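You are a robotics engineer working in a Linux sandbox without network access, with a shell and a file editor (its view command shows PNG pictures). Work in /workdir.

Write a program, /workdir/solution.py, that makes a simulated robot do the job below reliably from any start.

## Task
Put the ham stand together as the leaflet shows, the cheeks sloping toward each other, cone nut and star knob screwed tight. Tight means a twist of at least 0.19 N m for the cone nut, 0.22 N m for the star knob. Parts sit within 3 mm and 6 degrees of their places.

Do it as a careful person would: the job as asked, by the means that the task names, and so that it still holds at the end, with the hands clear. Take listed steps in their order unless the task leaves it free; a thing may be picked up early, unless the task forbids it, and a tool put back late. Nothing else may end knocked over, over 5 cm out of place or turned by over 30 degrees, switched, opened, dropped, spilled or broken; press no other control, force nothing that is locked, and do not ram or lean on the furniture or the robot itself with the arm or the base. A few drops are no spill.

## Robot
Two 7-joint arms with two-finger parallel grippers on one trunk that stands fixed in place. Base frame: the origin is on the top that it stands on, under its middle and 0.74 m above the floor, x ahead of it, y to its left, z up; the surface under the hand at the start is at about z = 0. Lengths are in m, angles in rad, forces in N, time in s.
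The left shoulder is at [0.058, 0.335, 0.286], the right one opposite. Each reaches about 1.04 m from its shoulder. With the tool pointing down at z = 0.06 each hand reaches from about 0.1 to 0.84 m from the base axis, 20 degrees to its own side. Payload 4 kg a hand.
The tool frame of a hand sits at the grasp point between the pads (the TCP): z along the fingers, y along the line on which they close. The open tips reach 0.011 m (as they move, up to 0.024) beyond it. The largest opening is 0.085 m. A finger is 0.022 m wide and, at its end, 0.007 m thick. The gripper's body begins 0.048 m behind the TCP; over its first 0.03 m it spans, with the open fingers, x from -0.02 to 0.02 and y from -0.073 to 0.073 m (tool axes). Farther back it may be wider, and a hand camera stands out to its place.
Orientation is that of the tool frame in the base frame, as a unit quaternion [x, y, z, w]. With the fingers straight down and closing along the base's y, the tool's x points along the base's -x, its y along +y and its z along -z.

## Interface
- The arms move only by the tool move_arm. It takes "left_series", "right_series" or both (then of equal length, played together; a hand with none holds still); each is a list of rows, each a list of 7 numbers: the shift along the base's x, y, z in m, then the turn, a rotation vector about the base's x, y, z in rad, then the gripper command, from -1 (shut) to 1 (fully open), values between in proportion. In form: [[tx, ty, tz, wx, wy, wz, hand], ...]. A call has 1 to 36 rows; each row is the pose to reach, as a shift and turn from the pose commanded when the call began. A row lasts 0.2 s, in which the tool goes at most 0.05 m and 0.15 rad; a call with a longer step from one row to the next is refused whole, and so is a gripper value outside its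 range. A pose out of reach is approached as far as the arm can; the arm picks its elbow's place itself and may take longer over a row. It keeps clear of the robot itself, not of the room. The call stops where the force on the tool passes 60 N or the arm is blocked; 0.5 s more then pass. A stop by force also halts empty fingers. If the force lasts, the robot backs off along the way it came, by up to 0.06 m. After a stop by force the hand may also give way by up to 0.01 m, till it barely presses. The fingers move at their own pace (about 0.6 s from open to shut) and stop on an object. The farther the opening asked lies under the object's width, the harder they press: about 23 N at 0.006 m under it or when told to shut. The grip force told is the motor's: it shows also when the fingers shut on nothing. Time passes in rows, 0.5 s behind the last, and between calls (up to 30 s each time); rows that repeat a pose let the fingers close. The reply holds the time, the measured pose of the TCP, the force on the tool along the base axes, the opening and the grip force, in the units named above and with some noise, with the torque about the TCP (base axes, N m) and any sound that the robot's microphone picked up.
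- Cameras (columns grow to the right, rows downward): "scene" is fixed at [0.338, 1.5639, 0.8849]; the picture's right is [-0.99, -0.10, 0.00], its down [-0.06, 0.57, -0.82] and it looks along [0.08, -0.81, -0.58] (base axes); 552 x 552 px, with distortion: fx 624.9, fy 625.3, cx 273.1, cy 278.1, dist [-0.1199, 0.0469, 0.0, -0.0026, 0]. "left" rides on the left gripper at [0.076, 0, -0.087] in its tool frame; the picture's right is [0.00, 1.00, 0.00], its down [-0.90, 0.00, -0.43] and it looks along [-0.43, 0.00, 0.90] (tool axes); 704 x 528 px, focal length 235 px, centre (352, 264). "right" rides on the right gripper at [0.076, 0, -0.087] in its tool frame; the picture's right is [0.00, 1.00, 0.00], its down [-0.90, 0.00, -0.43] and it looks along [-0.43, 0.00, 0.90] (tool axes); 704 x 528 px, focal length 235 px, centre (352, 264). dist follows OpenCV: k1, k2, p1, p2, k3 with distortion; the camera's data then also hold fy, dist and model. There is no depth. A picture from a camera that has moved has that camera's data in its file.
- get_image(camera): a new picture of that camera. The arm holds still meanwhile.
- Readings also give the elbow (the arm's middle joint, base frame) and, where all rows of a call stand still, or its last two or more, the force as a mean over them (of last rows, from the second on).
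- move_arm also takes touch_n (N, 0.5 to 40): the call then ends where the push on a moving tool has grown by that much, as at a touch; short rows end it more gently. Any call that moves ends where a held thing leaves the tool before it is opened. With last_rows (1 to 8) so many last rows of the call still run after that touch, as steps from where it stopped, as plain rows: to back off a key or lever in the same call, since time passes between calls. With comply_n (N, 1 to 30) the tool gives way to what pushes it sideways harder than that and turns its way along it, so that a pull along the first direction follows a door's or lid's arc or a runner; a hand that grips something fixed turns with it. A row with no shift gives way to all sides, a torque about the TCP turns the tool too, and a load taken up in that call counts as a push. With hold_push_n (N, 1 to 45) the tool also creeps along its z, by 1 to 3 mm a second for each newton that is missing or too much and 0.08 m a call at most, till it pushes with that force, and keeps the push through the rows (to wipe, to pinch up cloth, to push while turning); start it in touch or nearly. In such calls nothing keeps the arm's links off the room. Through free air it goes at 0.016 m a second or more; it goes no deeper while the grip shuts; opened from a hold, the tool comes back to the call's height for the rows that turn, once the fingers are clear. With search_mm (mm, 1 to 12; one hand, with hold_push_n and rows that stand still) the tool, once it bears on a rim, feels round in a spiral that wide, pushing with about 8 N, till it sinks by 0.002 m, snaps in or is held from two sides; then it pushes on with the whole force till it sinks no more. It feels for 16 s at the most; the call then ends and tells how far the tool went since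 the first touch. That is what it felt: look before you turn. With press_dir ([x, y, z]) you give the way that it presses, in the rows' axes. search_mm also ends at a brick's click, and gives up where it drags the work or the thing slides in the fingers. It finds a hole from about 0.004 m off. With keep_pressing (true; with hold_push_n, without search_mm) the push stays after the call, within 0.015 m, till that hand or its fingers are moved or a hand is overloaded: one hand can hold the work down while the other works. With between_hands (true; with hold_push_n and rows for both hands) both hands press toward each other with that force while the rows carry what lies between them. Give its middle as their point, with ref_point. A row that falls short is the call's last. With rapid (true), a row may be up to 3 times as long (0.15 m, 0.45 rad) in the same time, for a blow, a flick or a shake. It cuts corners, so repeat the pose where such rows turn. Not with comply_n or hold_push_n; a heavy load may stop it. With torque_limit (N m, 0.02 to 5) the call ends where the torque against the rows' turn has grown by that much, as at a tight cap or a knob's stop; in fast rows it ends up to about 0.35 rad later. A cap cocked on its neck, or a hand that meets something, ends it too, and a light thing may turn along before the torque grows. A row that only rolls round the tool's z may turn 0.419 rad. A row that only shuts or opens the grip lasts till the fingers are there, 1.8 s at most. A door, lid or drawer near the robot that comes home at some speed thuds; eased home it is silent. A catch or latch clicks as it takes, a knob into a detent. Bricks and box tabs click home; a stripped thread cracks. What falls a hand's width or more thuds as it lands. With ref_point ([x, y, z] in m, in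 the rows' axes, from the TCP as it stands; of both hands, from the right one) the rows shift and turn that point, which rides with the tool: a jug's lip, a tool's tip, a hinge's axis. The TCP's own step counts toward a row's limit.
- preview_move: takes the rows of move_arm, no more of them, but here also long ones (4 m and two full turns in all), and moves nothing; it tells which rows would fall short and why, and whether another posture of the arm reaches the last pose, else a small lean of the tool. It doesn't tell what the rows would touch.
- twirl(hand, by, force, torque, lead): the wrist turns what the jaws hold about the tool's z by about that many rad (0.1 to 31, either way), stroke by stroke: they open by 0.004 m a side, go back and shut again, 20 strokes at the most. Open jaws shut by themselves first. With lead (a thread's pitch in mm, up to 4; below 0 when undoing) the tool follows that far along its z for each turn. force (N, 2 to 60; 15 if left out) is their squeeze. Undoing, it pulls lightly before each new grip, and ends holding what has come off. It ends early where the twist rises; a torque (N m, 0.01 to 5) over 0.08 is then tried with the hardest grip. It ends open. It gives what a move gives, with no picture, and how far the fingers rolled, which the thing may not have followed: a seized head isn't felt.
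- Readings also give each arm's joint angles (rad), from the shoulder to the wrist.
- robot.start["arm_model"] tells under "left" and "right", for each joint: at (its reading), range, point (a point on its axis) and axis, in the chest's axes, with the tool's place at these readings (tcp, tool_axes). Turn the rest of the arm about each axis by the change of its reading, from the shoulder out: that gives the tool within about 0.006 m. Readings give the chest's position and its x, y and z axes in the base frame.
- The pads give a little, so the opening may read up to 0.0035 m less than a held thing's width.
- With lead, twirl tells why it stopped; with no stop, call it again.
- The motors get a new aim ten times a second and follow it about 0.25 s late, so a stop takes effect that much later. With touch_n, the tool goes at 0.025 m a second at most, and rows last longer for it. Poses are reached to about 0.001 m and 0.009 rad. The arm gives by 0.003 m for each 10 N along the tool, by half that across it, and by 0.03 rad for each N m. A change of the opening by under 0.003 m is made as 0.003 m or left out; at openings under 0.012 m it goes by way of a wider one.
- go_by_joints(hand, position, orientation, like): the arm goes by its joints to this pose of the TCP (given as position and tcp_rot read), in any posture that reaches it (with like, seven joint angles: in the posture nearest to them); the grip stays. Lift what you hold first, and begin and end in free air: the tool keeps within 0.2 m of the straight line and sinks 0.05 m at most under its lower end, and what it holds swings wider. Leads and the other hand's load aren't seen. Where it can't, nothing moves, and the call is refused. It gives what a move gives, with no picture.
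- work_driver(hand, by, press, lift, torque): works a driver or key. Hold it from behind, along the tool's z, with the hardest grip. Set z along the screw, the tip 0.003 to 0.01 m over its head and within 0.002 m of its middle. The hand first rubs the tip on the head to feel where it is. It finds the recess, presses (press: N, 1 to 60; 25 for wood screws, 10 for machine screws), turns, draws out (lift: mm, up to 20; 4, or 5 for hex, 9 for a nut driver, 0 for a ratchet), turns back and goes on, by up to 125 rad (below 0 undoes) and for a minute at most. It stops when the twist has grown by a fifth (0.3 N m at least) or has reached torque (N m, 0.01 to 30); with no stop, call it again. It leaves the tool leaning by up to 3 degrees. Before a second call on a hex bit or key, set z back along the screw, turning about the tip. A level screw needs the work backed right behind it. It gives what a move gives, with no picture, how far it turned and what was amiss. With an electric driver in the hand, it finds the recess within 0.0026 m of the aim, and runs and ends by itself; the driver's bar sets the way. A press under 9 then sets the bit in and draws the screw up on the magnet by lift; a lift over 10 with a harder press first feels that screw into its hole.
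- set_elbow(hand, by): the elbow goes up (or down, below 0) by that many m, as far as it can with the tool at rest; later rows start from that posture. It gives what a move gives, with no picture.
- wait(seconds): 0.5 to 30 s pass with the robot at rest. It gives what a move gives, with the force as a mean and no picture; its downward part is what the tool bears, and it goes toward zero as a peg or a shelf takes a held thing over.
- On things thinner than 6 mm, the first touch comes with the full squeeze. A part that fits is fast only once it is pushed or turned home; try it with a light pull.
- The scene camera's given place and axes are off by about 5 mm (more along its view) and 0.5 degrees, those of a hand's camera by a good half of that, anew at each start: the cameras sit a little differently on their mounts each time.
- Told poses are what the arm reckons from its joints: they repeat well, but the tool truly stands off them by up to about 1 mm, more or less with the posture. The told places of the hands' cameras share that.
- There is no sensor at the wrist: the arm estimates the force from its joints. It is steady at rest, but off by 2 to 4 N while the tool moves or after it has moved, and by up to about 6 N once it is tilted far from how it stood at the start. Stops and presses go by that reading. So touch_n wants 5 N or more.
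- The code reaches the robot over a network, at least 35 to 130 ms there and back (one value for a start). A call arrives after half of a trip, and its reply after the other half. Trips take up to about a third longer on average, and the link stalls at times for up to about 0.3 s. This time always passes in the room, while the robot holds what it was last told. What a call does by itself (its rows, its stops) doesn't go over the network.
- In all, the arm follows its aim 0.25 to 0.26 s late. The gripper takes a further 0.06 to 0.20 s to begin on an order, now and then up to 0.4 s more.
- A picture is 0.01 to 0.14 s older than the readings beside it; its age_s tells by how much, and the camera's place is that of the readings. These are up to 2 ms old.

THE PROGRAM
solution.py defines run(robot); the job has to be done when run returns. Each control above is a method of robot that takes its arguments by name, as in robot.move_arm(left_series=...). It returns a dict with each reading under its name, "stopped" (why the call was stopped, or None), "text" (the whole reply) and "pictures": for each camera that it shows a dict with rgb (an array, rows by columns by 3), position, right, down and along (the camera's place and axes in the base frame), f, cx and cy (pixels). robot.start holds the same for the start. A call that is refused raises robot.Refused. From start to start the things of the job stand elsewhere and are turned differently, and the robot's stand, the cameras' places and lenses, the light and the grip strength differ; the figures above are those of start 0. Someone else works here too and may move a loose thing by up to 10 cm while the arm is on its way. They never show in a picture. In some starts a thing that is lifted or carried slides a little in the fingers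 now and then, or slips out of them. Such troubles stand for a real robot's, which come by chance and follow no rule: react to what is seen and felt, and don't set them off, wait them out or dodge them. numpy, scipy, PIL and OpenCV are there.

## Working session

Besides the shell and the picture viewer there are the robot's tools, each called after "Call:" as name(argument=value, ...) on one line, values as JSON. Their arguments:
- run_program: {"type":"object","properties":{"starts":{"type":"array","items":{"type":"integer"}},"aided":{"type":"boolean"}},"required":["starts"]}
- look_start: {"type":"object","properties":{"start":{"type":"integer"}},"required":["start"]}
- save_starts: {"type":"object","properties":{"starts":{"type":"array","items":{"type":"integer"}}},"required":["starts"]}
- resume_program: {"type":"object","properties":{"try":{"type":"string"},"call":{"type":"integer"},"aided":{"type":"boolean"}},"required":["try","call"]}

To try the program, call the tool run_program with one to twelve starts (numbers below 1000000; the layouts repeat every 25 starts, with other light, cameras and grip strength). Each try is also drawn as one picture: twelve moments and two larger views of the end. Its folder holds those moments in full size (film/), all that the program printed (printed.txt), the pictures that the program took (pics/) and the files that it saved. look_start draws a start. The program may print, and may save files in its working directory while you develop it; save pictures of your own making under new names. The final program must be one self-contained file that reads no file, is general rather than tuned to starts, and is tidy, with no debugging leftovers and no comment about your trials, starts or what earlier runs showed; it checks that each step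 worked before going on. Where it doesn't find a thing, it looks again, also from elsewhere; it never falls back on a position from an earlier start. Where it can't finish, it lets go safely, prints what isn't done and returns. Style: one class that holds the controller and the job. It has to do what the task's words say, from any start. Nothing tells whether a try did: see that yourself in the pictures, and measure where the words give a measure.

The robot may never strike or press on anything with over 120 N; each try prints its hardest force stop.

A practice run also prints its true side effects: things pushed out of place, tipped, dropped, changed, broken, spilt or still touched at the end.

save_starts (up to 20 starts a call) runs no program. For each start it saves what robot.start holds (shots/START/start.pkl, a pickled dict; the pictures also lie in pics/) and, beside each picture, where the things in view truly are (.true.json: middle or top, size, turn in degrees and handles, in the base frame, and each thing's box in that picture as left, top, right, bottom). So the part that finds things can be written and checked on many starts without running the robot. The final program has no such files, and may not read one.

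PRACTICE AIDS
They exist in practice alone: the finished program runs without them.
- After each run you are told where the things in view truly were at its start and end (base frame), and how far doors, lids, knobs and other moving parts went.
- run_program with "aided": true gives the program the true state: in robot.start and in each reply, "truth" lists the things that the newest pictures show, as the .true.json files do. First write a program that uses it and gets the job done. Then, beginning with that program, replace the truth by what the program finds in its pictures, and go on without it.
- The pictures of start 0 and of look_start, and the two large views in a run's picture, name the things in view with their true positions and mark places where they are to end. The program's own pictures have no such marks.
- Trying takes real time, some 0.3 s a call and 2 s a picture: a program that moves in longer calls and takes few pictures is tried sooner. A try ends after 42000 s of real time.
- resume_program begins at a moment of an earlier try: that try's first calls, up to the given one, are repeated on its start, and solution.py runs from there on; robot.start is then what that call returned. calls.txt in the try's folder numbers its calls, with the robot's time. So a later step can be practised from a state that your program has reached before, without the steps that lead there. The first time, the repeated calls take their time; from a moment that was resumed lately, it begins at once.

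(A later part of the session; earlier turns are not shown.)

```bash
cd /workdir && cat dev/src/f_finding.py dev/src/g_planning.py
```

```text
    # ------------------------------------------------------------ looking

    def view_from(self, camera):
        """A camera's newest picture as a view, which knows what the robot hides in it."""
        view = make_view(self.state["pictures"][camera])
        view.mount, view.aim = self.mounts[camera], None
        view.screens = [(np.eye(4), MAST, 0)] + [(np.eye(4), self.arm_solids(hand), 0) for hand in HANDS if hand != camera]
        view.held = {load.thing.name: load.thing.place for load in self.loads.values() if load}
        if camera in HANDS:
            view.screens += [(self.tool(camera), hand_screens(self.opening(camera)), 0.7 * MM),
                             (pose(self.shoulders[camera] * (1, 1, 0)), COLUMN, 0)]
        return view

    def look(self, camera):
        self.order("get_image", camera=camera)
        return self.view_from(camera)

    def among(self, views, thing, searching=False):
        """Views in which the other known things hide what stands behind them."""
        found = []
        for view in views:
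            others = [(view.held.get(other.name, other.place), other.kind.model, 0.5 * MM)
                      for other in self.things.values() if other is not thing]
            found.append(Record(**{**vars(view), "screens": view.screens + others}))
            if searching:
                found[-1].depth = depth_map(found[-1])
                if not view.cues:
                    read_cues(view)
        return found

    def viewpoints(self, hand, point, distance):
        """Tool poses from which the hand's camera faces a point, and what each one costs."""
        lean, bearing, roll, farther = np.reshape(np.meshgrid(
            (0, 0.3, 0.6), np.arange(8) * np.pi / 4, np.arange(12) * np.pi / 6, (1, 1.2, 1.5, 2)), (4, -1))
        tools = spin(bearing) @ spin(lean, Y) @ spin(roll - bearing) @ spin(np.pi, X)
        eyes = tools @ CAMERA
        tools[:, :3, 3] = point - distance * farther[:, None] * eyes[:, :3, 2] - eyes[:, :3, 3]
        gaps, slack = self.room(hand, tools, self.body(hand), self.obstacles(hand))
        costs = np.where((gaps > 0.025) & (slack > 0.1), 4 * (farther - 1) + 1 - slack.clip(None, 1), np.inf)
        others = [(thing.place, thing.kind.bulk, 0.01) for thing in self.things.values()
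                  if length((middle_of(thing.kind, thing.place) - point)[:2]) > 0.03]
        costs += 3 * hidden((tools @ CAMERA)[:, :3, 3], point + 0.02 * Z, others)
        return tools, costs + 0.15 * length(turn_between(self.tool(hand), tools))

    def view_of(self, hand, point, distance, earlier=(), steep=1.0):
        """Takes the camera to face a point, if it can from above, and unlike earlier views."""
        tools, costs = self.viewpoints(hand, point, distance)
        eyes = tools @ CAMERA
        costs += 3 * steep * eyes[:, 2, 2]
        alike = [view.told for view in earlier if view.aim is not None and length(view.aim - point) < 0.1]
        if alike:
            costs -= np.min([4 * length(eyes[:, :3, 2] - told[:3, 2]).clip(0, 0.6)
                             + 0.3 * length(turn_between(told, eyes)) for told in alike], axis=0)
        for choice in np.argsort(costs)[:4]:
            if np.isfinite(costs[choice]) and self.travel(hand, tools[choice]):
                break
        view = self.look(hand)
        view.aim = point
        return view

    def least_seen(self, views, centre, radius):
        """The spot on the table, about a centre, that is most worth another look."""
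        spots = centre * (1, 1, 0) + radius * np.reshape(np.mgrid[-1:1:25j, -1:1:25j, 0:1], (3, -1)).T
        spots += np.outer(self.ground(spots) + 0.02, Z)
        need = np.exp(-2 * (length((spots - centre)[:, :2]) / radius) ** 2)
        need *= clearance(spots[:, None], 0, [obstacle(thing.place, thing.kind.bulk) for thing in self.things.values()]) > 0
        for view in self.among(views, None):
            local = carry(inverse(eye_of(view)), spots)
            shown = project(view, local)[1] & ~hidden(spots, eye_of(view)[:3, 3], view.screens)
            need *= np.exp(-view.focal * shown / length(local) / 400)
        need = ndimage.gaussian_filter(need.reshape(25, 25), 1.5).ravel()
        for view in views:
            if view.aim is not None:
                need *= length(spots - view.aim).clip(0, 0.15)
        return spots[need.argmax()]

    def calibrate(self, views):
        """Finds how a camera sits on its hand, from views of the board taken from several sides."""
        board = self.things["board"]
        place = fit(board.kind.model, board.place, self.among(views, board), (0.01, 0.01, 0.001, 0, 0, 0.05),
                    reaches=(14, 10, 8, 6, 4, 3, 2, 2, 2, 2), calibrate=True)[0]
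        self.note(board, settle(board.kind, both_ways(board.kind, place[None]), self.among(views, board, True), LYING)[0])

    def take_turn(self, hand):
        """Makes a hand the working one. On its first turn it calibrates its camera."""
        if hand != self.working:
            self.require(self.park(HANDS[hand == "left"]), "the idle hand can't make way")
            self.working = hand
        if hand not in self.calibrated:
            views = []
            for _ in range(6):
                views.append(self.view_of(hand, self.things["board"].place[:3, 3] + 0.04 * Z, 0.25, views, 0))
            self.calibrate(views)
            self.calibrated.add(hand)

    def nearer_hand(self, point):
        return min(HANDS, key=lambda hand: length((point - self.shoulders[hand])[:2]) - 0.3 * (hand == self.working))

    # ------------------------------------------------------------ finding things

    def note(self, thing, place):
        """Notes where a thing is; what has been built goes along with the board."""
        if thing.kind.name == "board":
            for part in self.built.values():
                part.place = place @ inverse(thing.place) @ part.place
        thing.place = place
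        self.things[thing.name] = thing

    def ground(self, spots):
        """How high a part would lie at these spots: on the table, the board or a block."""
        heights = np.zeros(len(spots))
        for thing in self.things.values():
            if thing.kind.name in ("board", "block", "holder"):
                corner = thing.kind.model.solids[0].max(axis=0)
                heights[(np.abs(carry(inverse(thing.place), spots)[:, :2]) < corner[:2]).all(axis=1)] = corner[2]
        return heights

    def scatter(self, kind, spots, tumbled):
        """Guesses of how a thing lies at these spots: on one of its sides, or if it has tumbled, leaning on something."""
        count, chance = len(spots), self.chance
        rests = chance.integers(len(kind.rests), size=count)
        places = spin(chance.uniform(0, 2 * np.pi, count)) @ kind.rests[rests]
        heights = self.ground(spots) * bool(kind.grips)
        heights -= kind.tenon * ((heights > 0) & (rests == 0) & (chance.uniform(size=count) < 0.7))
        if tumbled:
            places = pose(turn=chance.normal(size=(count, 3)) * 0.35) @ places
            low = carry(places, kind.outline[::len(kind.outline) // 40 + 1])[..., 2].min(axis=1)
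            heights = chance.uniform(0, heights + 0.01) - low
        return pose(spots + np.outer(heights, Z)) @ places

    def seek(self, thing, views, centre, radius, tumbled=False):
        """The place within a radius at which the views show a thing best, and the merit of that place."""
        kind, views, chance = thing.kind, self.among(views, thing, True), self.chance
        count, size = int(3000 + 50000 * radius), 0.004 + 0.1 * min(kind.radius, 0.12)
        spots = centre * (1, 1, 0) + radius * np.sqrt(chance.uniform(size=(count, 1))) * (
            spin(chance.uniform(0, 2 * np.pi, count))[:, :3, 0])
        scores = likeness(kind, self.scatter(kind, spots, tumbled), views, 2 * size, 12)
        spots = np.repeat(spots[np.argsort(-scores)[:500]], 20, axis=0) + chance.normal(size=(10000, 3)) * (size, size, 0)
        places = climb(kind, self.scatter(kind, spots, tumbled), views, np.array([1, 1, *[tumbled] * 3, 1]), chance)
        return settle(kind, both_ways(kind, places), views, LOOSE if tumbled else LYING)

    def survey(self):
        """Finds the board, then the other things round it, from above anything that may stand on the table."""
        board, middle = Record(name="board", kind=KINDS["board"]), np.array([0.45, 0, 0])
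        views = [self.view_from(camera) for camera in self.state["pictures"]]
        for hand in HANDS:
            self.wake(hand)
        for _ in range(8):
            place, merit = self.seek(board, views, middle, 0.8)
            if merit > LIKELY:
                break
            spot = self.least_seen(views, middle, 0.7)
            views.append(self.view_of(self.nearer_hand(spot), spot, 0.42, views))
        self.require(merit > LIKELY, "the board was not found")
        self.note(board, place)
        hand = self.nearer_hand(place[:3, 3])
        self.park(HANDS[hand == "left"])
        self.working = hand

        missing = [Record(name=name, kind=KINDS[name]) for name in ("leaflet", "block", "holder")]
        missing += [Record(name=step.name, kind=step.kind) for step in sorted(STEPS, key=lambda step: -step.kind.radius)]
        views = []
        while missing and len(views) < 18:
            for _ in range(3 if views else 6):
                views.append(self.view_of(hand, self.least_seen(views, board.place[:3, 3], 0.55), 0.4, views))
            self.calibrate(views)
            for thing in missing:
                place, merit = self.seek(thing, views, board.place[:3, 3], 0.6 if thing.name == "leaflet" else 0.8)
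                if merit > LIKELY:
                    self.note(thing, place)
            missing = [thing for thing in missing if thing.name not in self.things]
        lost = [thing.name for thing in missing if thing.kind.grips]
        self.require(not lost, "not found: " + ", ".join(lost))
        self.unseen = []

    def track(self, thing, views):
        """Corrects a thing's place from some views. Tells whether they confirm it."""
        flat = laid_flat(thing.kind, thing.place) if thing.kind.grips else None
        place, freedom = (thing.place, LYING) if flat is None else (flat, FLAT)
        place, support = fit(thing.kind.model, place, self.among(views, thing), freedom)
        if support > 0.35:
            self.note(thing, place)
        return support > 0.35

    def regain(self, thing, views, spread, freedom, pivot):
        """The best place for a thing that may have slid or turned a little about a pivot, and its merit."""
        kind, views, guess = thing.kind, self.among(views, thing, True), thing.place
        for share in (1, 0.6, 0.3, 0.15):
            slips = self.chance.normal(size=(1500, 6)) * np.linspace(0, share, 1500)[:, None] ** 0.5 * spread
            tried = pivot @ pose(slips[:, :3], slips[:, 3:]) @ inverse(pivot) @ guess
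            guess = tried[likeness(kind, tried, views, 0.003 * share).argmax()]
        return settle(kind, [thing.place, guess], views, freedom, pivot)

    def locate(self, thing):
        """Looks closely at a thing, and if it is not where it should be, further and further round. Returns the close views."""
        kind, views = thing.kind, []
        centre = aim = middle_of(kind, thing.place)
        reach = 0.12 + kind.radius
        self.unseen = [obstacle(pose(centre * (1, 1, 0)), hulls([lathe((reach / MM, 0), (reach / MM, kind.height / MM))]))]
        try:
            for radius in np.linspace(0.12, 0.75, 10):
                target = self.least_seen(views, centre, radius) if aim is None else aim
                hand = self.nearer_hand(target)
                self.take_turn(hand)
                if not self.loads[hand]:
                    self.set_jaws(hand, FULL_OPENING)
                for _ in range(1 if aim is None else 2):
                    views.append(self.view_of(hand, target, 0.3 if aim is None else 0.17 + 0.8 * kind.radius, views))
                place, merit = self.regain(thing, views, (0.003, 0.003, 0.006, 0.03, 0.03, 0.1), LYING, pose(centre))
                for tumbled in (False, True):
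                    if merit < SURE and (kind.grips or not tumbled):
                        other, other_merit = self.seek(thing, views, centre, radius, tumbled)
                        if other_merit > merit + 0.02:
                            place, merit = other, other_merit
                middle = middle_of(kind, place)
                close = aim is not None and length((middle - aim)[:2]) < 0.05
                if merit > LIKELY and close:
                    self.note(thing, place)
                    self.track(thing, views[-2:])
                    return views[-2:]
                aim = middle if merit > 0.7 * LIKELY and not close else None
            raise RuntimeError(f"the {thing.name} was not found")
        finally:
            self.unseen = []

    def review(self):
        """Looks over the work, and finds anew whatever is no longer where it was."""
        board = self.things["board"]
        self.set_jaws(self.working, FULL_OPENING)
        view = self.view_of(self.working, board.place[:3, 3], 0.42)
        for thing in list(self.things.values()):
            if thing is board or thing.kind.grips and thing.name not in self.built:
                if likeness(thing.kind, thing.place[None], self.among([view], thing, True), 0.004, benefit=1) < DOUBTFUL:
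                    self.locate(thing)

    # ------------------------------------------------------------ choosing grips

    def strain(self, hand, thing, tools, openings):
        """What it costs to have the hand open round a thing at these poses; infinite where it can't be."""
        costs, obstacles = np.full(tools.shape[:-2], np.inf), self.obstacles(hand, [thing.name])
        within = (tools[..., 2, 3] - 0.1 * tools[..., 2, 2] > 0.05) & (posture(self.shoulders[hand], tools).slack > 0)
        for opening in np.unique(openings):
            able = within & np.equal(openings, opening)
            both = np.stack([tools[able], tools[able] @ pose(-STAND_OFF * Z)])
            gaps, slack = self.room(hand, both, hand_balls(opening), obstacles)
            strain = 2 * (1 - slack).clip(0) ** 2 + 150 * (0.008 - gaps).clip(0) + 0.5 * (hand != self.working)
            costs[able] = np.where((gaps > 0.0003) & (slack > 0), strain, np.inf).max(axis=0)
        for tried in self.tried_grips:
            near = length(tools[..., :3, 3] - tried[:3, 3]) < 0.02
            costs[near] += 1.5 * (dot(tools[near][:, :3, 1:3], tried[:3, 1:3]).sum(axis=1) > 1.98)
        return costs

    def grip_costs(self, hand, thing, grips, places, putting=False):
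        """For each place, look-alike turn and grip of a thing, the cost of taking it there or of putting it there."""
        tools = np.array([grip.held if putting else grip.tool for grip in grips])
        tools = pose(0.004 * putting * Z) @ places[..., None, None, :, :] @ thing.kind.twins[:, None] @ tools
        return self.strain(hand, thing, tools, [grip.width + RELEASE if putting else grip.opening for grip in grips])

    def seat(self, step):
        return self.things[step.parent].place @ step.seat

    def seat_costs(self, hand, thing, grips, step):
        """For each look-alike turn and grip of a thing, the cost of seating it."""
        seats = np.array([pose(height * Z) @ self.seat(step) for height in (-0.002, step.travel + HOVER)])
        return self.grip_costs(hand, thing, grips, seats, True).max(axis=0) + [grip.cost for grip in grips]

    def free_spots(self, thing):
        """Places on the table with room round them, between the parts, where a thing can be set down."""
        others = [other for other in self.things.values() if other is not thing]
        corners = np.array([other.place[:2, 3] for other in self.things.values()] + [(0.3, 0)])
        spots = np.reshape(np.meshgrid(np.arange(0.2, 0.75, 0.03), np.arange(-0.7, 0.7, 0.03), 0.02), (3, -1)).T
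        edges = ConvexHull(corners).equations
        spots = spots[(spots[:, :2] @ edges[:, :2].T + edges[:, 2]).max(axis=1) < 0]
        gaps = np.min([clearance(spots[:, None] + Z, 0, [obstacle(pose(Z) @ other.place, other.kind.bulk)], 0.12)
                       for other in others], axis=0)
        reach = np.min([np.abs(length(spots - shoulder * (1, 1, 0)) - 0.48) for shoulder in self.shoulders.values()], axis=0)
        merit, chosen = gaps - 0.2 * reach, []
        while len(chosen) < 6 and np.isfinite(merit).any():
            chosen.append(spots[merit.argmax()] * (1, 1, 0))
            merit[length(spots - spots[merit.argmax()]) < 0.08] = -np.inf
        return np.array(chosen)

    def stops(self, thing, step):
        """Poses in which a thing can lie on free spots, the cost of getting it from each one to its seat,
        and for each hand and grip the cost of going by way of the best stop."""
        kind, turns = thing.kind, spin(np.arange(12) * np.pi / 6)
        stops = np.array([pose(spot) @ turn @ rest for spot in self.free_spots(thing) for rest in kind.rests
                          for turn in turns[:1 if kind.round and abs(rest[2, 2]) > 0.99 else 12]])
        corners = carry(stops, kind.outline[::len(kind.outline) // 60 + 1]) + 0.02 * Z
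        stops = stops[clearance(corners, 0, self.obstacles(self.working, [thing.name])) > 0.01]
        puts, takes = (np.array([self.grip_costs(hand, thing, kind.grips, stops, putting).min(axis=1) for hand in HANDS])
                       for putting in (True, False))
        onward = seats = np.array([self.seat_costs(hand, thing, kind.grips, step).min(axis=0) for hand in HANDS])
        for _ in range(3):
            rest = REGRIP_COST + (takes + onward[:, None]).min(axis=(0, 2))
            by_stop = (puts + rest[:, None]).min(axis=1, initial=np.inf) + [0.3 * grip.cost for grip in kind.grips]
            onward = np.minimum(seats, by_stop)
        return stops, rest, by_stop

    def rough_grips(self, thing):
        """Grips with the jaws level, for a thing that leans or is hard to reach. They only serve to move it."""
        lean, bearing, roll = np.reshape(np.meshgrid(np.arange(5) * 0.25, np.arange(12) * np.pi / 6,
                                                     np.arange(24) * np.pi / 12), (3, -1))
        axes = spin(bearing) @ spin(lean, Y) @ spin(roll - bearing) @ spin(np.pi, X)
        axes = axes[np.abs(axes[:, 2, 1]) < 0.3]
        found = []
        for heart, back in itertools.product(carry(thing.place, thing.kind.hearts), (0.012, 0.018)):
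            tools = inverse(thing.place) @ pose(heart) @ axes
            local = carry(inverse(tools), thing.kind.outline)
            between = (np.abs(local[..., 0]) < 0.016) & (local[..., 2] < 0.03 - back)
            low, high = (np.where(between, side * local[..., 1], 0).max(axis=1) for side in (-1, 1))
            palm = (np.abs(local[..., 0]) < 0.06) & (np.abs(local[..., 1]) < 0.05) & (local[..., 2] < -0.035 - back)
            for index in np.flatnonzero((low + high < 0.066) & (low + high > 0.008) & ~palm.any(axis=1)):
                tool, width = tools[index] @ pose((0, (high - low)[index] / 2, -back)), (low + high)[index].round(3)
                found.append(Record(tool=tool, held=tool, width=width, opening=width.round(2) + 0.014,
                                    cost=3 * REGRIP_COST + 60 * width + 100 * back))
        return found

    def plan(self, thing, step):
        """The best hand and grip for a thing: to take it straight to its seat, or else to a stop on the table."""
        grips = thing.kind.grips
        picks = np.array([self.grip_costs(hand, thing, grips, thing.place) for hand in HANDS])
        onward = np.array([self.seat_costs(hand, thing, grips, step).min(axis=0) for hand in HANDS])
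        direct = np.isfinite(onward)
        if (picks + onward[:, None]).min() > REGRIP_COST:
            by_stop = self.stops(thing, step)[2]
            direct, onward = onward < by_stop, np.minimum(onward, by_stop)
        costs = picks + onward[:, None]
        if not np.isfinite(costs.min()) and (rough := self.rough_grips(thing)):
            grips, direct = rough, np.zeros((2, len(rough)), bool)
            tools = thing.place @ np.array([grip.tool for grip in grips])
            costs = np.array([[self.strain(hand, thing, tools, [grip.opening for grip in grips])] for hand in HANDS])
            costs += [grip.cost for grip in grips]
        hand, twin, grip = np.unravel_index(costs.argmin(), costs.shape)
        return Record(cost=costs.min(), hand=HANDS[hand], twin=thing.kind.twins[twin], grip=grips[grip],
                      direct=direct[hand, grip])

    def plan_turning(self, thing, step):
        """The best hand and pose for turning a screwed part: upright if that can be, with room for a whole stroke."""
        grip, options = thing.kind.grips[0], []
        upright = self.seat(step) @ folds(24) @ grip.tool
        pads = pose(carry(upright[0], (fingertip(grip.width) - 0.006) * Z[None])[0])
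        for hand, lean in itertools.product(HANDS, np.radians([0, 2, 4, 5, 6, 7, 8, 9, 10, 12])):
            across = np.cross(unit((pads[:3, 3] - self.shoulders[hand]) * (1, 1, 0)), Z)
            tools = pads @ spin(lean, across) @ inverse(pads) @ upright
            costs = ndimage.maximum_filter1d(self.strain(hand, thing, tools, grip.opening), 11, mode="wrap") + 30 * lean
            options.append(Record(cost=costs.min(), hand=hand, grip=grip,
                                  tool=pose((thing.place - self.seat(step))[2, 3] * Z) @ tools[costs.argmin()]))
        return min(options, key=lambda option: option.cost)
```

```bash
cd /workdir && cat dev/src/h_job.py dev/aid.py; cat dev/build.sh
```

```text
    # ------------------------------------------------------------ taking and putting down

    def pick(self, thing, plan):
        """Takes a thing and lifts it clear."""
        hand, grip = plan.hand, plan.grip
        self.require(np.isfinite(plan.cost), f"no hand can get at the {thing.name}")
        self.take_turn(hand)
        thing.place = expected = thing.place @ plan.twin
        self.tried_grips.append(expected @ grip.tool)
        self.set_jaws(hand, max(grip.opening, 0.06))
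        self.require(self.travel(hand, expected @ grip.tool @ pose(-STAND_OFF * Z)), f"the {thing.name} is out of reach")
        seen = self.track(thing, [self.look(hand)])
        shift, turn, _ = misfit(thing.kind, thing.place, expected)
        self.require(seen and length(shift) < 0.012 and turn < 0.2, f"the {thing.name} is not where it was seen")
        if thing.kind.round:
            thing.place = thing.place @ spin(turn_between(np.eye(4), inverse(thing.place) @ expected)[2])
        tool = thing.place @ grip.tool
        self.set_jaws(hand, grip.opening)
        self.glide(hand, tool @ pose(-0.06 * Z))
        self.require(not self.glide(hand, tool, touch_n=10), f"the way to the {thing.name} is blocked")
        self.set_jaws(hand, 0)
        self.require(abs(self.opening(hand) - grip.width) < 0.005 or grip.cost > REGRIP_COST, f"the grip missed the {thing.name}")
        self.loads[hand] = Record(thing=thing, width=self.opening(hand) + 0.001, place=inverse(grip.held))
        self.glide(hand, pose(0.045 * Z) @ tool, 0.008, rest=1)

    def measure_load(self, hand):
        """Measures how the thing lies in the fingers now. Returns the view."""
        load, view = self.loads[hand], self.look(hand)
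        place, merit = self.regain(load.thing, [view], SLIDING, GRIPPED, self.tool(hand))
        self.require(merit > DOUBTFUL, f"the {load.thing.name} can't be made out in the fingers")
        load.place, load.thing.place = inverse(self.tool(hand)) @ place, place
        view.held[load.thing.name] = place
        return view

    def grip_now(self, hand):
        load = self.loads[hand]
        return Record(held=inverse(load.place), width=load.width, cost=0.0)

    def handiest(self, hand, places, costs):
        """Among places for the carried thing, the one that is cheapest when the way there is counted too."""
        self.require(np.isfinite(costs).any(), f"there is no way to put the {self.loads[hand].thing.name} there")
        best = np.argsort(costs)[:24]
        tools = (self.tool(hand), *places[best] @ inverse(self.loads[hand].place))
        polar = np.array([to_polar(self.shoulders[hand], tool) for tool in tools])
        return best[np.argmin(costs[best] + 0.5 * polar_span(polar[1:] - polar[0]))]

    def let_go(self, hand):
        """Opens the fingers a little and draws the hand back along them."""
        self.loads[hand] = None
        self.set_jaws(hand, max(self.jaws[hand], self.opening(hand) + RELEASE))
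        self.glide(hand, self.tool(hand) @ pose(-STAND_OFF * Z), 0.01, rest=1)

    def lower(self, hand, depth):
        """Lets the hand sink till what it carries touches. Tells whether it did."""
        return bool(self.nudge(hand, -depth * Z, 0.002, touch_n=6))

    def set_down(self, hand, step):
        """Lays the carried thing on the table: in the way that is best for the next grip, or else as it hangs."""
        load, thing = self.loads[hand], self.loads[hand].thing
        stops, rest, _ = self.stops(thing, step)
        hanging = pose(-middle_of(thing.kind, thing.place)) @ thing.place
        hanging = pose(-lowest(thing.kind, hanging) * Z) @ hanging
        others = [pose(spot) @ turn @ hanging for spot in self.free_spots(thing) for turn in folds(12)]
        stops, rest = np.vstack([stops, others]), np.append(rest.clip(None, 20), np.full(len(others), 30))
        costs = self.grip_costs(hand, thing, [self.grip_now(hand)], stops, True)[..., 0] + rest[:, None]
        stops = (stops[:, None] @ thing.kind.twins).reshape(-1, 4, 4)
        stop = stops[self.handiest(hand, stops, costs.ravel())]
        self.require(self.travel(hand, pose(0.025 * Z) @ stop @ inverse(load.place)), "the way to a free spot is blocked")
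        with contextlib.suppress(RuntimeError):
            self.measure_load(hand)
        self.lower(hand, lowest(thing.kind, thing.place) + 0.004)
        self.let_go(hand)

    # ------------------------------------------------------------ putting parts together

    def vantage(self, hand, tool, mouth):
        """A pose beside the given one, from which the camera sees the mouth of a seat past the carried thing."""
        load = self.loads[hand]
        shifts = MM * lathe((0, 25), (20, 20), (40, 20), (60, 20), count=8)
        tools = pose(shifts) @ tool
        gaps, slack = self.room(hand, tools, self.body(hand), self.obstacles(hand))
        covered = [hidden(mouth + MM * lathe((10, 0), (22, 0), count=12), (each @ CAMERA)[:3, 3],
                          [(each @ load.place, load.thing.kind.model, 0.002), (each, hand_screens(load.width), 0.002)]).mean()
                   for each in tools]
        return tools[np.argmin(covered + 6 * length(shifts) + 2 * (gaps < 0.006) + 2 * (slack < 0.05))]

    def line_up(self, hand, step):
        """Brings the carried thing right over its seat, after seeing both in one picture. Returns the seat."""
        load, thing, parent = self.loads[hand], self.loads[hand].thing, self.things[step.parent]
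        lift = pose((step.travel + HOVER) * Z)
        for _ in range(4):
            costs = self.seat_costs(hand, thing, [self.grip_now(hand)], step)[:, 0]
            twin = thing.kind.twins[self.handiest(hand, self.seat(step) @ thing.kind.twins, costs)]
            planned = lift @ self.seat(step) @ twin @ inverse(load.place)
            self.require(self.travel(hand, self.vantage(hand, planned, self.seat(step)[:3, 3] + step.travel * Z)),
                         f"the {thing.name} can't be carried to its place")
            self.require(self.track(parent, [self.measure_load(hand)]), f"the {parent.name} is not where it was")
            seat, measured = self.seat(step) @ twin, load.place
            if thing.kind.round:
                seat = seat @ spin(turn_between(seat, planned @ measured)[2])
            if apart(lift @ seat @ inverse(measured), planned) < 0.008:
                self.glide(hand, lift @ seat @ inverse(measured), 0.008, rest=1)
                self.measure_load(hand)
                if length(load.place[:3, 3] - measured[:3, 3]) < 0.002:
                    load.place = measured
                    return seat
        raise RuntimeError(f"the {thing.name} doesn't stay still in the fingers")

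    def feel_in(self, hand, step, seat):
        """Taps the carried thing down where its seat most likely is, then beside that, till it goes in."""
        load = self.loads[hand]
        spots = MM * np.reshape(np.mgrid[-4:4:33j, -4:4:33j, 0:1], (3, -1)).T
        catches = np.exp(-(length(spots[:, None] - spots) / CATCH) ** 4)
        belief = 1 / (1 + (length(spots) / 0.0015) ** 2) ** 2

        def tap(spot):
            self.glide(hand, pose(spot + (step.travel + 0.004) * Z) @ seat @ inverse(load.place), rest=1)
            off = (load.thing.place - seat)[:3, 3] * (1, 1, 0)
            self.lower(hand, step.travel + 0.008)
            height = (load.thing.place - seat)[2, 3]
            return off, height

        rim = step.travel - 0.003
        if step.torque:
            rim = tap(0.007 * unit(self.tool(hand)[:3, 1] * (1, 1, 0)))[1]
            self.nudge(hand, 0.005 * Z)
        for _ in range(20):
            off, height = tap(spots[np.argmax(catches @ belief)])
            if height < rim - 0.0015:
                return
            belief *= 1 - 0.9 * np.exp(-(length(spots - off) / CATCH) ** 4)
            self.nudge(hand, 0.005 * Z)
        raise RuntimeError(f"the {load.thing.name} doesn't go in")

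    def insert(self, hand, step):
        """Puts the carried thing into its seat, or a screwed one on to its thread, and lets go once it is seen there."""
        thing = self.loads[hand].thing
        seat = self.line_up(hand, step)
        self.feel_in(hand, step, seat)
        if not step.torque and (thing.place - seat)[2, 3] > 0.003:
            self.nudge(hand, -((thing.place - seat)[2, 3] + 0.004) * Z, 0.001, touch_n=12)
        self.measure_load(hand)
        shift, turn = misfit(thing.kind, thing.place, seat)[:2]
        self.require(length(shift[:2]) < 0.006 and turn < 0.2 and shift[2] < step.travel - 0.005 * (not step.torque),
                     f"the {thing.name} did not go in")
        self.let_go(hand)

    def tighten(self, thing, step, plan):
        """Grips a screwed part from above and turns it till the twist has risen."""
        hand, parent = plan.hand, self.things[step.parent]
        tool = inverse(parent.place) @ plan.tool
        self.take_turn(hand)
        self.set_jaws(hand, 0.06)
        self.require(self.travel(hand, parent.place @ tool @ pose(-0.05 * Z)), f"the {thing.name} is out of reach")
        self.require(self.track(parent, [self.look(hand)]), f"the {parent.name} is not where it was")
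        self.set_jaws(hand, plan.grip.opening)
        self.require(not self.glide(hand, parent.place @ tool, touch_n=10), f"the way to the {thing.name} is blocked")
        tight = self.twirl(hand, step)
        self.let_go(hand)
        return tight

    def twirl(self, hand, step):
        for _ in range(5):
            tool = self.tool(hand)
            self.order("twirl", hand=hand, by=12, lead=step.pitch, force=20, torque=step.torque + 0.1)
            self.jaws[hand] = self.opening(hand)
            if "twist" in self.state["text"]:
                return True
        return False

    # ------------------------------------------------------------ the job

    def inspect(self, thing, step):
        """Finds a thing. Tells whether it is in line with its seat, and how high above that it is."""
        parent, views = self.things[step.parent], self.locate(thing)
        if length(misfit(thing.kind, thing.place, self.seat(step))[0]) < 0.04 and not self.track(parent, views):
            self.locate(parent)
        shift, turn, twin = misfit(thing.kind, thing.place, self.seat(step))
        thing.place = thing.place @ inverse(twin)
        return length(shift[:2]) < 0.003 and turn < 0.1, shift[2]

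    def recover(self, step):
        """Frees the working hand after a trouble: it lays down what it carries and draws back."""
        hand = self.working
        with contextlib.suppress(RuntimeError):
            if self.loads[hand]:
                self.glide(hand, pose(0.04 * Z) @ self.tool(hand), 0.008, rest=1)
                with contextlib.suppress(RuntimeError):
                    self.measure_load(hand)
                return self.set_down(hand, step)
        if self.loads[hand]:
            self.lower(hand, 0.3)
        self.let_go(hand)

    def shift(self, thing, step, plan):
        """Moves a thing to a free spot on the table."""
        self.pick(thing, plan)
        with contextlib.suppress(RuntimeError):
            self.measure_load(plan.hand)
        self.set_down(plan.hand, step)

    def clear_way(self, thing, step, planner):
        """Moves aside the loose part that keeps the hands from a thing."""
        loose = [other for other in STEPS if other is not step and other.name not in self.built]
        for other in sorted(loose, key=lambda other: length((self.things[other.name].place - thing.place)[:2, 3]))[:3]:
            blocker = self.things.pop(other.name)
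            helps = np.isfinite(planner(thing, step).cost)
            self.things[other.name] = blocker
            if helps:
                self.locate(blocker)
                self.shift(blocker, other, self.plan(blocker, other))
                return self.locate(blocker)
        raise RuntimeError(f"no hand can get at the {thing.name}")

    def do_step(self, step):
        """Works at one step of the leaflet till the part is seen in its place."""
        thing, tight, trouble = self.things[step.name], False, "it did not come to sit in its place"
        for _ in range(14):
            try:
                in_line, height = self.inspect(thing, step)
                if in_line and height < 0.003 and (tight or not step.torque):
                    self.built[step.name] = thing
                    return
                on_thread = in_line and step.torque and height < step.travel
                planner = self.plan_turning if on_thread else self.plan
                plan = planner(thing, step)
                if not np.isfinite(plan.cost):
                    self.clear_way(thing, step, planner)
                elif on_thread:
                    tight = self.tighten(thing, step, plan)
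                elif plan.direct:
                    self.pick(thing, plan)
                    self.measure_load(plan.hand)
                    self.insert(plan.hand, step)
                else:
                    self.shift(thing, step, plan)
            except (RuntimeError, self.robot.Refused) as error:
                trouble = error
                print(f"{step.name}: {trouble}; trying again")
                self.recover(step)
                self.review()
        raise RuntimeError(f"{step.name}: {trouble}")

    def work(self):
        try:
            self.survey()
            for step in STEPS:
                self.review()
                self.do_step(step)
        except (RuntimeError, self.robot.Refused) as trouble:
            print(f"Stopped: {trouble}")
        for hand in HANDS:
            self.park(hand)
        missing = [step.name for step in STEPS if step.name not in self.built]
        print("Not done: " + ", ".join(missing) if missing else "The ham stand is put together.")


def run(robot):
    HamStand(robot).work()


# ================================================================ development only
import pickle, time, traceback
np.set_printoptions(precision=4, suppress=True, linewidth=200)
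TRUE_KINDS = {"ham stand board": "board", "stand post": "post", "stand arm": "arm", "hoof rest": "hoof", "side cheek": "cheek",
              "steel dish": "dish", "cone nut": "nut", "star knob": "knob", "cheek holder": "holder", "parts block": "block", "leaflet": "leaflet"}


def true_place(t):
    k = TRUE_KINDS[t["name"]]
    K = KINDS[k]
    yaw = np.radians(t["yaw"] + (180 if k == "cheek" else 0))
    if k == "nut" and t["tilt"] > 45:
        return pose((*t["centre"][:2], 0), (0, 0, yaw)) @ K.rests[1]
    if k == "leaflet":
        return pose((*t["centre"][:2], 0), (0, 0, yaw))
    p = pose(t["centre"], (0, 0, yaw)) @ pose(-K.middle)
    if abs(p[2, 3]) < .0015: p[2, 3] = 0
    return p


def brief(T):
    return f"{T[:3,3].round(4)} z{T[:3,2].round(3)} yaw {np.degrees(heading(T[:3,0])):.2f}"


def overlay(pairs, view, size=420, pad=14, whole=False):
    P = []
    for model, place in pairs:
        e = visible_edges(model, place, view, 2.0)
        P.append(project(view, carry(inverse(eye_of(view)) @ place, e.points))[0])
    px = P[0]
    if not len(px) or whole: px = np.array([[0, 0], view.rgb.shape[1::-1]])
    c = (px.min(0) + px.max(0)) / 2; s = size / ((px.max(0) - px.min(0)).max() + 2 * pad)
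    M = np.array([[s, 0, size / 2 - s * c[0]], [0, s, size / 2 - s * c[1]]])
    im = cv2.warpAffine(np.ascontiguousarray(view.rgb[..., ::-1]), M, (size, size), flags=cv2.INTER_CUBIC)
    for px, col in zip(P, [(0, 255, 0), (255, 0, 255), (0, 255, 255)] * 9):
        for p in px * s + M[:, 2]: cv2.circle(im, (int(p[0] * 16), int(p[1] * 16)), 12, col, -1, cv2.LINE_AA, 4)
    return im


SHOTS, LAST_FIT, _fit = [], [], fit


def fit(*a, **k):
    LAST_FIT[:] = _fit(*a, **k); return tuple(LAST_FIT)


_out = open("log.txt", "w") if __name__ == "<run_path>" else None
say = print


def print(*a, **k):
    say(*a, **k, file=_out, flush=True)


def mm(v):
    return "[" + " ".join(f"{1000 * x:.1f}" for x in v) + "]"


class Dev(HamStand):
    loud = False

    def __init__(self, robot):
        super().__init__(robot)
        self.calls, self.pics, self.truth, self.troubles = 0, [], {}, []
        self.note_truth()

    def note_truth(self):
        for t in self.state.get("truth") or []:
            k = TRUE_KINDS.get(t["name"])
            if k == "cheek":
                old = [n for n in self.truth if n.startswith("cheek")]
                d = [np.linalg.norm(np.subtract(self.truth[n]["centre"], t["centre"])) for n in old]
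                k = old[int(np.argmin(d))] if old and (min(d) < .02 or len(old) == 2) else "cheek" + str(len(old))
            if k: self.truth[k] = t

    def from_truth(self):
        names = dict(zip(["dish", "nut", "cheek0", "cheek1", "post", "arm", "knob", "hoof"], [s.name for s in STEPS]))
        for n, t in self.truth.items():
            self.things[names.get(n, n)] = Record(name=names.get(n, n), kind=KINDS[TRUE_KINDS[t["name"]]], place=true_place(t))

    def terr(self, kind, place):
        corners = carry(place, np.vstack(kind.model.solids)); mid = carry(place, kind.middle[None])[0]
        T = [t for n, t in self.truth.items() if n.startswith(kind.name)]
        if not T: return f"at {mm(mid)} z{place[:3,2].round(2)}"
        t = min(T, key=lambda t: length(mid - t["centre"]))
        e = mid - t["centre"]
        tilt = np.degrees(np.arccos(np.clip(place[2, 2], -1, 1)))
        yaw = (np.degrees(heading(place[:3, 0])) - t["yaw"] + 45) % 90 - 45
        return f"err {mm(e)} tilt {tilt:.0f}/{t['tilt']} dyaw {0 if kind.round else yaw:.0f}" + (" <<<BAD" if length(e) > .008 and kind.name != "leaflet" else "")

    def shot(self, thing, place, view, text):
        im = overlay([(thing.kind.model, place)], view, 300, 25); cv2.putText(im, f"{len(SHOTS)} {thing.kind.name} {text}", (3, 14), 0, .5, (0, 255, 255), 1)
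        SHOTS.append(cv2.imencode(".jpg", im)[1]); return f"#{len(SHOTS) - 1}"

    def seek(self, thing, views, centre, radius, tumbled=False):
        t = time.time(); place, merit = super().seek(thing, views, centre, radius, tumbled)
        print(f"    seek {thing.name} v{len(views)} r{radius:.2f}{' tumbled' * tumbled} merit {merit:.2f}", self.terr(thing.kind, place), self.shot(thing, place, views[-1], f"{merit:.2f}"), f"{time.time()-t:.1f}s")
        return place, merit

    def regain(self, thing, views, spread, freedom, pivot):
        t = time.time(); place, merit = super().regain(thing, views, spread, freedom, pivot)
        d = inverse(pivot)[:3, :3] @ (carry(place, thing.kind.middle[None]) - carry(thing.place, thing.kind.middle[None]))[0]
        print(f"    {'inhand' if freedom is GRIPPED else 'regain'} {thing.name} merit {merit:.2f} moved {mm(d)} {np.degrees(length(turn_between(place, thing.place))):.1f}deg",
              self.terr(thing.kind, place), self.shot(thing, place, views[-1], f"{merit:.2f}"), f"{time.time()-t:.1f}s")
        return place, merit

    def track(self, thing, views):
        old = thing.place; ok = super().track(thing, views); place, support = LAST_FIT
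        print(f"    track {thing.name} {support:.2f} moved {mm((place - old)[:3, 3])} {np.degrees(turn_between(old, place)).round(1)}", self.terr(thing.kind, place), self.shot(thing, place, views[-1], f"{support:.2f}"))
        return ok

    def calibrate(self, views):
        super().calibrate(views); m = views[0].mount
        print("    calibrate", len(views), mm(m[:3, 3]), np.degrees(turn_between(np.eye(4), m)).round(2), self.terr(KINDS["board"], self.things["board"].place))

    def plan(self, thing, step):
        t = time.time(); p = super().plan(thing, step)
        tool = thing.place @ p.twin @ p.grip.tool
        print(f"   plan {step.name} {p.hand} cost {p.cost:.2f} direct {p.direct} grip {mm(p.grip.tool[:3,3])} z{p.grip.tool[:3,2].round(2)} w{p.grip.width} lean {np.degrees(np.arccos(-tool[2,2].clip(-1,1))):.0f} {time.time()-t:.1f}s")
        return p

    def inspect(self, thing, step):
        r = super().inspect(thing, step); shift, turn, _ = misfit(thing.kind, thing.place, self.seat(step))
        print(f"   inspect {step.name} {r[0]} {mm(shift)} {np.degrees(turn):.1f}deg"); return r

    def lower(self, hand, depth):
        r = super().lower(hand, depth); load = self.loads[hand]
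        if getattr(self, "aim", None) is not None: print(f"    lower {r} {mm((load.thing.place - self.aim)[:3, 3])} F{self.force(hand)}")
        return r

    def feel_in(self, hand, step, seat):
        self.aim = seat
        try: super().feel_in(hand, step, seat)
        finally: self.aim = None

    def recover(self, step):
        self.troubles.append(f"{step.kind.name}:{self.calls}"); print("!! TROUBLE", self.calls, traceback.format_exc().strip().split("\n")[-1]); super().recover(step)

    def do_step(self, step):
        print("=====", step.name, "call", self.calls, "t", self.state["clock"]); self.save(step.name.replace(" ", "_")); super().do_step(step)

    def locate(self, thing):
        print("   locate", thing.name, self.calls); return super().locate(thing)

    def set_down(self, hand, step):
        print("   set_down", self.calls); return super().set_down(hand, step)

    def review(self):
        super().review(); view = self.view_from(self.working)

    def order(self, control, **a):
        self.calls += 1
        r = super().order(control, **a)
        self.note_truth()
        hand = a.get("hand") or ("left" if "left_series" in a else "right")
        if control == "get_image":
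            self.pics.append(dict({k: v for k, v in self.state["pictures"][a["camera"]].items() if k != "rgb"}, camera=a["camera"], truth=self.state.get("truth"), call=self.calls,
                                  state={k: v for k, v in self.state.items() if k.startswith(("left_", "right_"))}, things={n: t.place.copy() for n, t in self.things.items()},
                                  mount=self.mounts[a["camera"]].copy()))
        elif (r and "as much as was asked" not in r) or self.loud or ("reach" in self.state["text"] and control != "set_elbow") or control not in ("move_arm", "set_elbow"):
            extra = " | ".join(l for l in self.state["text"].split("\n") if not l.startswith(("left_", "right_", "chest", "clock", "left joints", "right joints")))
            print(f"  [{self.calls}] {control}", {k: v for k, v in a.items() if "series" not in k}, mm(self.state[hand + "_position"]), "F", self.state[hand + "_wrist_force"],
                  "T", self.state[hand + "_wrist_torque"], "w", self.opening(hand), self.state[hand + "_grasp_force"], extra)
        elif "sound" in self.state["text"]:
            print(f"  [{self.calls}] SOUND", [l for l in self.state["text"].split("\n") if "sound" in l])
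        return r

    def travel(self, hand, goal):
        ok = super().travel(hand, goal)
        if not ok: print(f"  [{self.calls}] travel FAILED", hand, brief(goal), self.state[hand + "_joint angles"], f"slack {posture(self.shoulders[hand], goal).slack:.2f}")
        return ok

    def save(self, name="state"):
        things = {n: (t.kind.name, t.place) for n, t in self.things.items()}
        pickle.dump(dict(things=things, built=list(self.built), mounts=self.mounts, jaws=self.jaws, working=self.working, calibrated=self.calibrated, calls=self.calls), open(f"{name}.pkl", "wb"))

    def restore(self, path):
        d = pickle.load(open(path, "rb"))
        self.things = {n: Record(name=n, kind=KINDS[k], place=p) for n, (k, p) in d.pop("things").items()}
        self.built = {n: self.things[n] for n in d.pop("built")}; self.unseen = []
        vars(self).update(d)

    def dump(self):
        pickle.dump(self.pics, open("pics.pkl", "wb")); pickle.dump(SHOTS, open("fits.pkl", "wb"))
        say("built", len(self.built), "calls", self.calls, "troubles", *self.troubles)


def run(robot):
    j = Dev(robot)
    try: j.work()
    except Exception: print(traceback.format_exc()); say(traceback.format_exc()[-400:])
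    finally: j.dump()
#!/bin/bash
# build.sh [extra dev files...] : concatenates the sources (and dev add-ons) into solution.py
cd /workdir; cat dev/src/*.py "$@" > solution.py; python3 -c "import ast;ast.parse(open('/workdir/solution.py').read())" && wc -l solution.py
```

```bash
cd /workdir && ls runs runs/020_start121 | head -60; grep -n "=====\|TROUBLE" runs/020_start121/log.txt | cut -c1-170 | head -60
```

```text
runs:
003_start24
004_start4
005_start4
006_start0
007_start0
008_start0
009_start6
010_start6
011_start4
012_start4
013_start4
014_start9
015_start12
017_start50
017_start53
017_start57
017_start61
017_start65
017_start69
017_start72
017_start74
018_start13
018_start21
018_start4
019_start104
019_start113
019_start121
020_start100
020_start104
020_start113
020_start121

runs/020_start121:
arm.pkl
calls.txt
cone_nut.pkl
film
film.png
first_cheek.pkl
fits.pkl
log.txt
pics
pics.pkl
post.pkl
printed.txt
second_cheek.pkl
solution.py
steel_dish.pkl
14:===== steel dish call 37 t 87.6
35:===== cone nut call 124 t 241.6
55:!! TROUBLE 174 RuntimeError: the cone nut is not where it was seen
99:===== first cheek call 301 t 720.5
133:!! TROUBLE 397 RuntimeError: the first cheek doesn't go in
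153:!! TROUBLE 455 RuntimeError: the first cheek slipped out of the fingers
171:!! TROUBLE 502 RuntimeError: the way to a free spot is blocked
208:!! TROUBLE 613 RuntimeError: the first cheek doesn't go in
243:!! TROUBLE 711 RuntimeError: the first cheek doesn't go in
295:!! TROUBLE 871 RuntimeError: the first cheek doesn't go in
321:!! TROUBLE 951 RuntimeError: the first cheek slipped out of the fingers
365:===== second cheek call 1085 t 1914.4
373:!! TROUBLE 1095 RuntimeError: the second cheek is out of reach
383:!! TROUBLE 1124 RuntimeError: the second cheek can't be carried to its place
402:!! TROUBLE 1173 RuntimeError: the way to a free spot is blocked
416:!! TROUBLE 1212 RuntimeError: the way to a free spot is blocked
430:!! TROUBLE 1249 RuntimeError: the way to a free spot is blocked
469:!! TROUBLE 1360 RuntimeError: the second cheek doesn't go in
526:!! TROUBLE 1568 RuntimeError: the board is not where it was
544:===== post call 1625 t 2845.3
566:===== arm call 1668 t 2914.4
622:!! TROUBLE 1798 RuntimeError: the post is not where it was
694:!! TROUBLE 1984 RuntimeError: the post is not where it was
708:!! TROUBLE 2025 RuntimeError: the post is not where it was
722:!! TROUBLE 2068 RuntimeError: the post is not where it was
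736:!! TROUBLE 2116 RuntimeError: the post is not where it was
750:!! TROUBLE 2160 RuntimeError: the post is not where it was
764:!! TROUBLE 2202 RuntimeError: the post is not where it was
```

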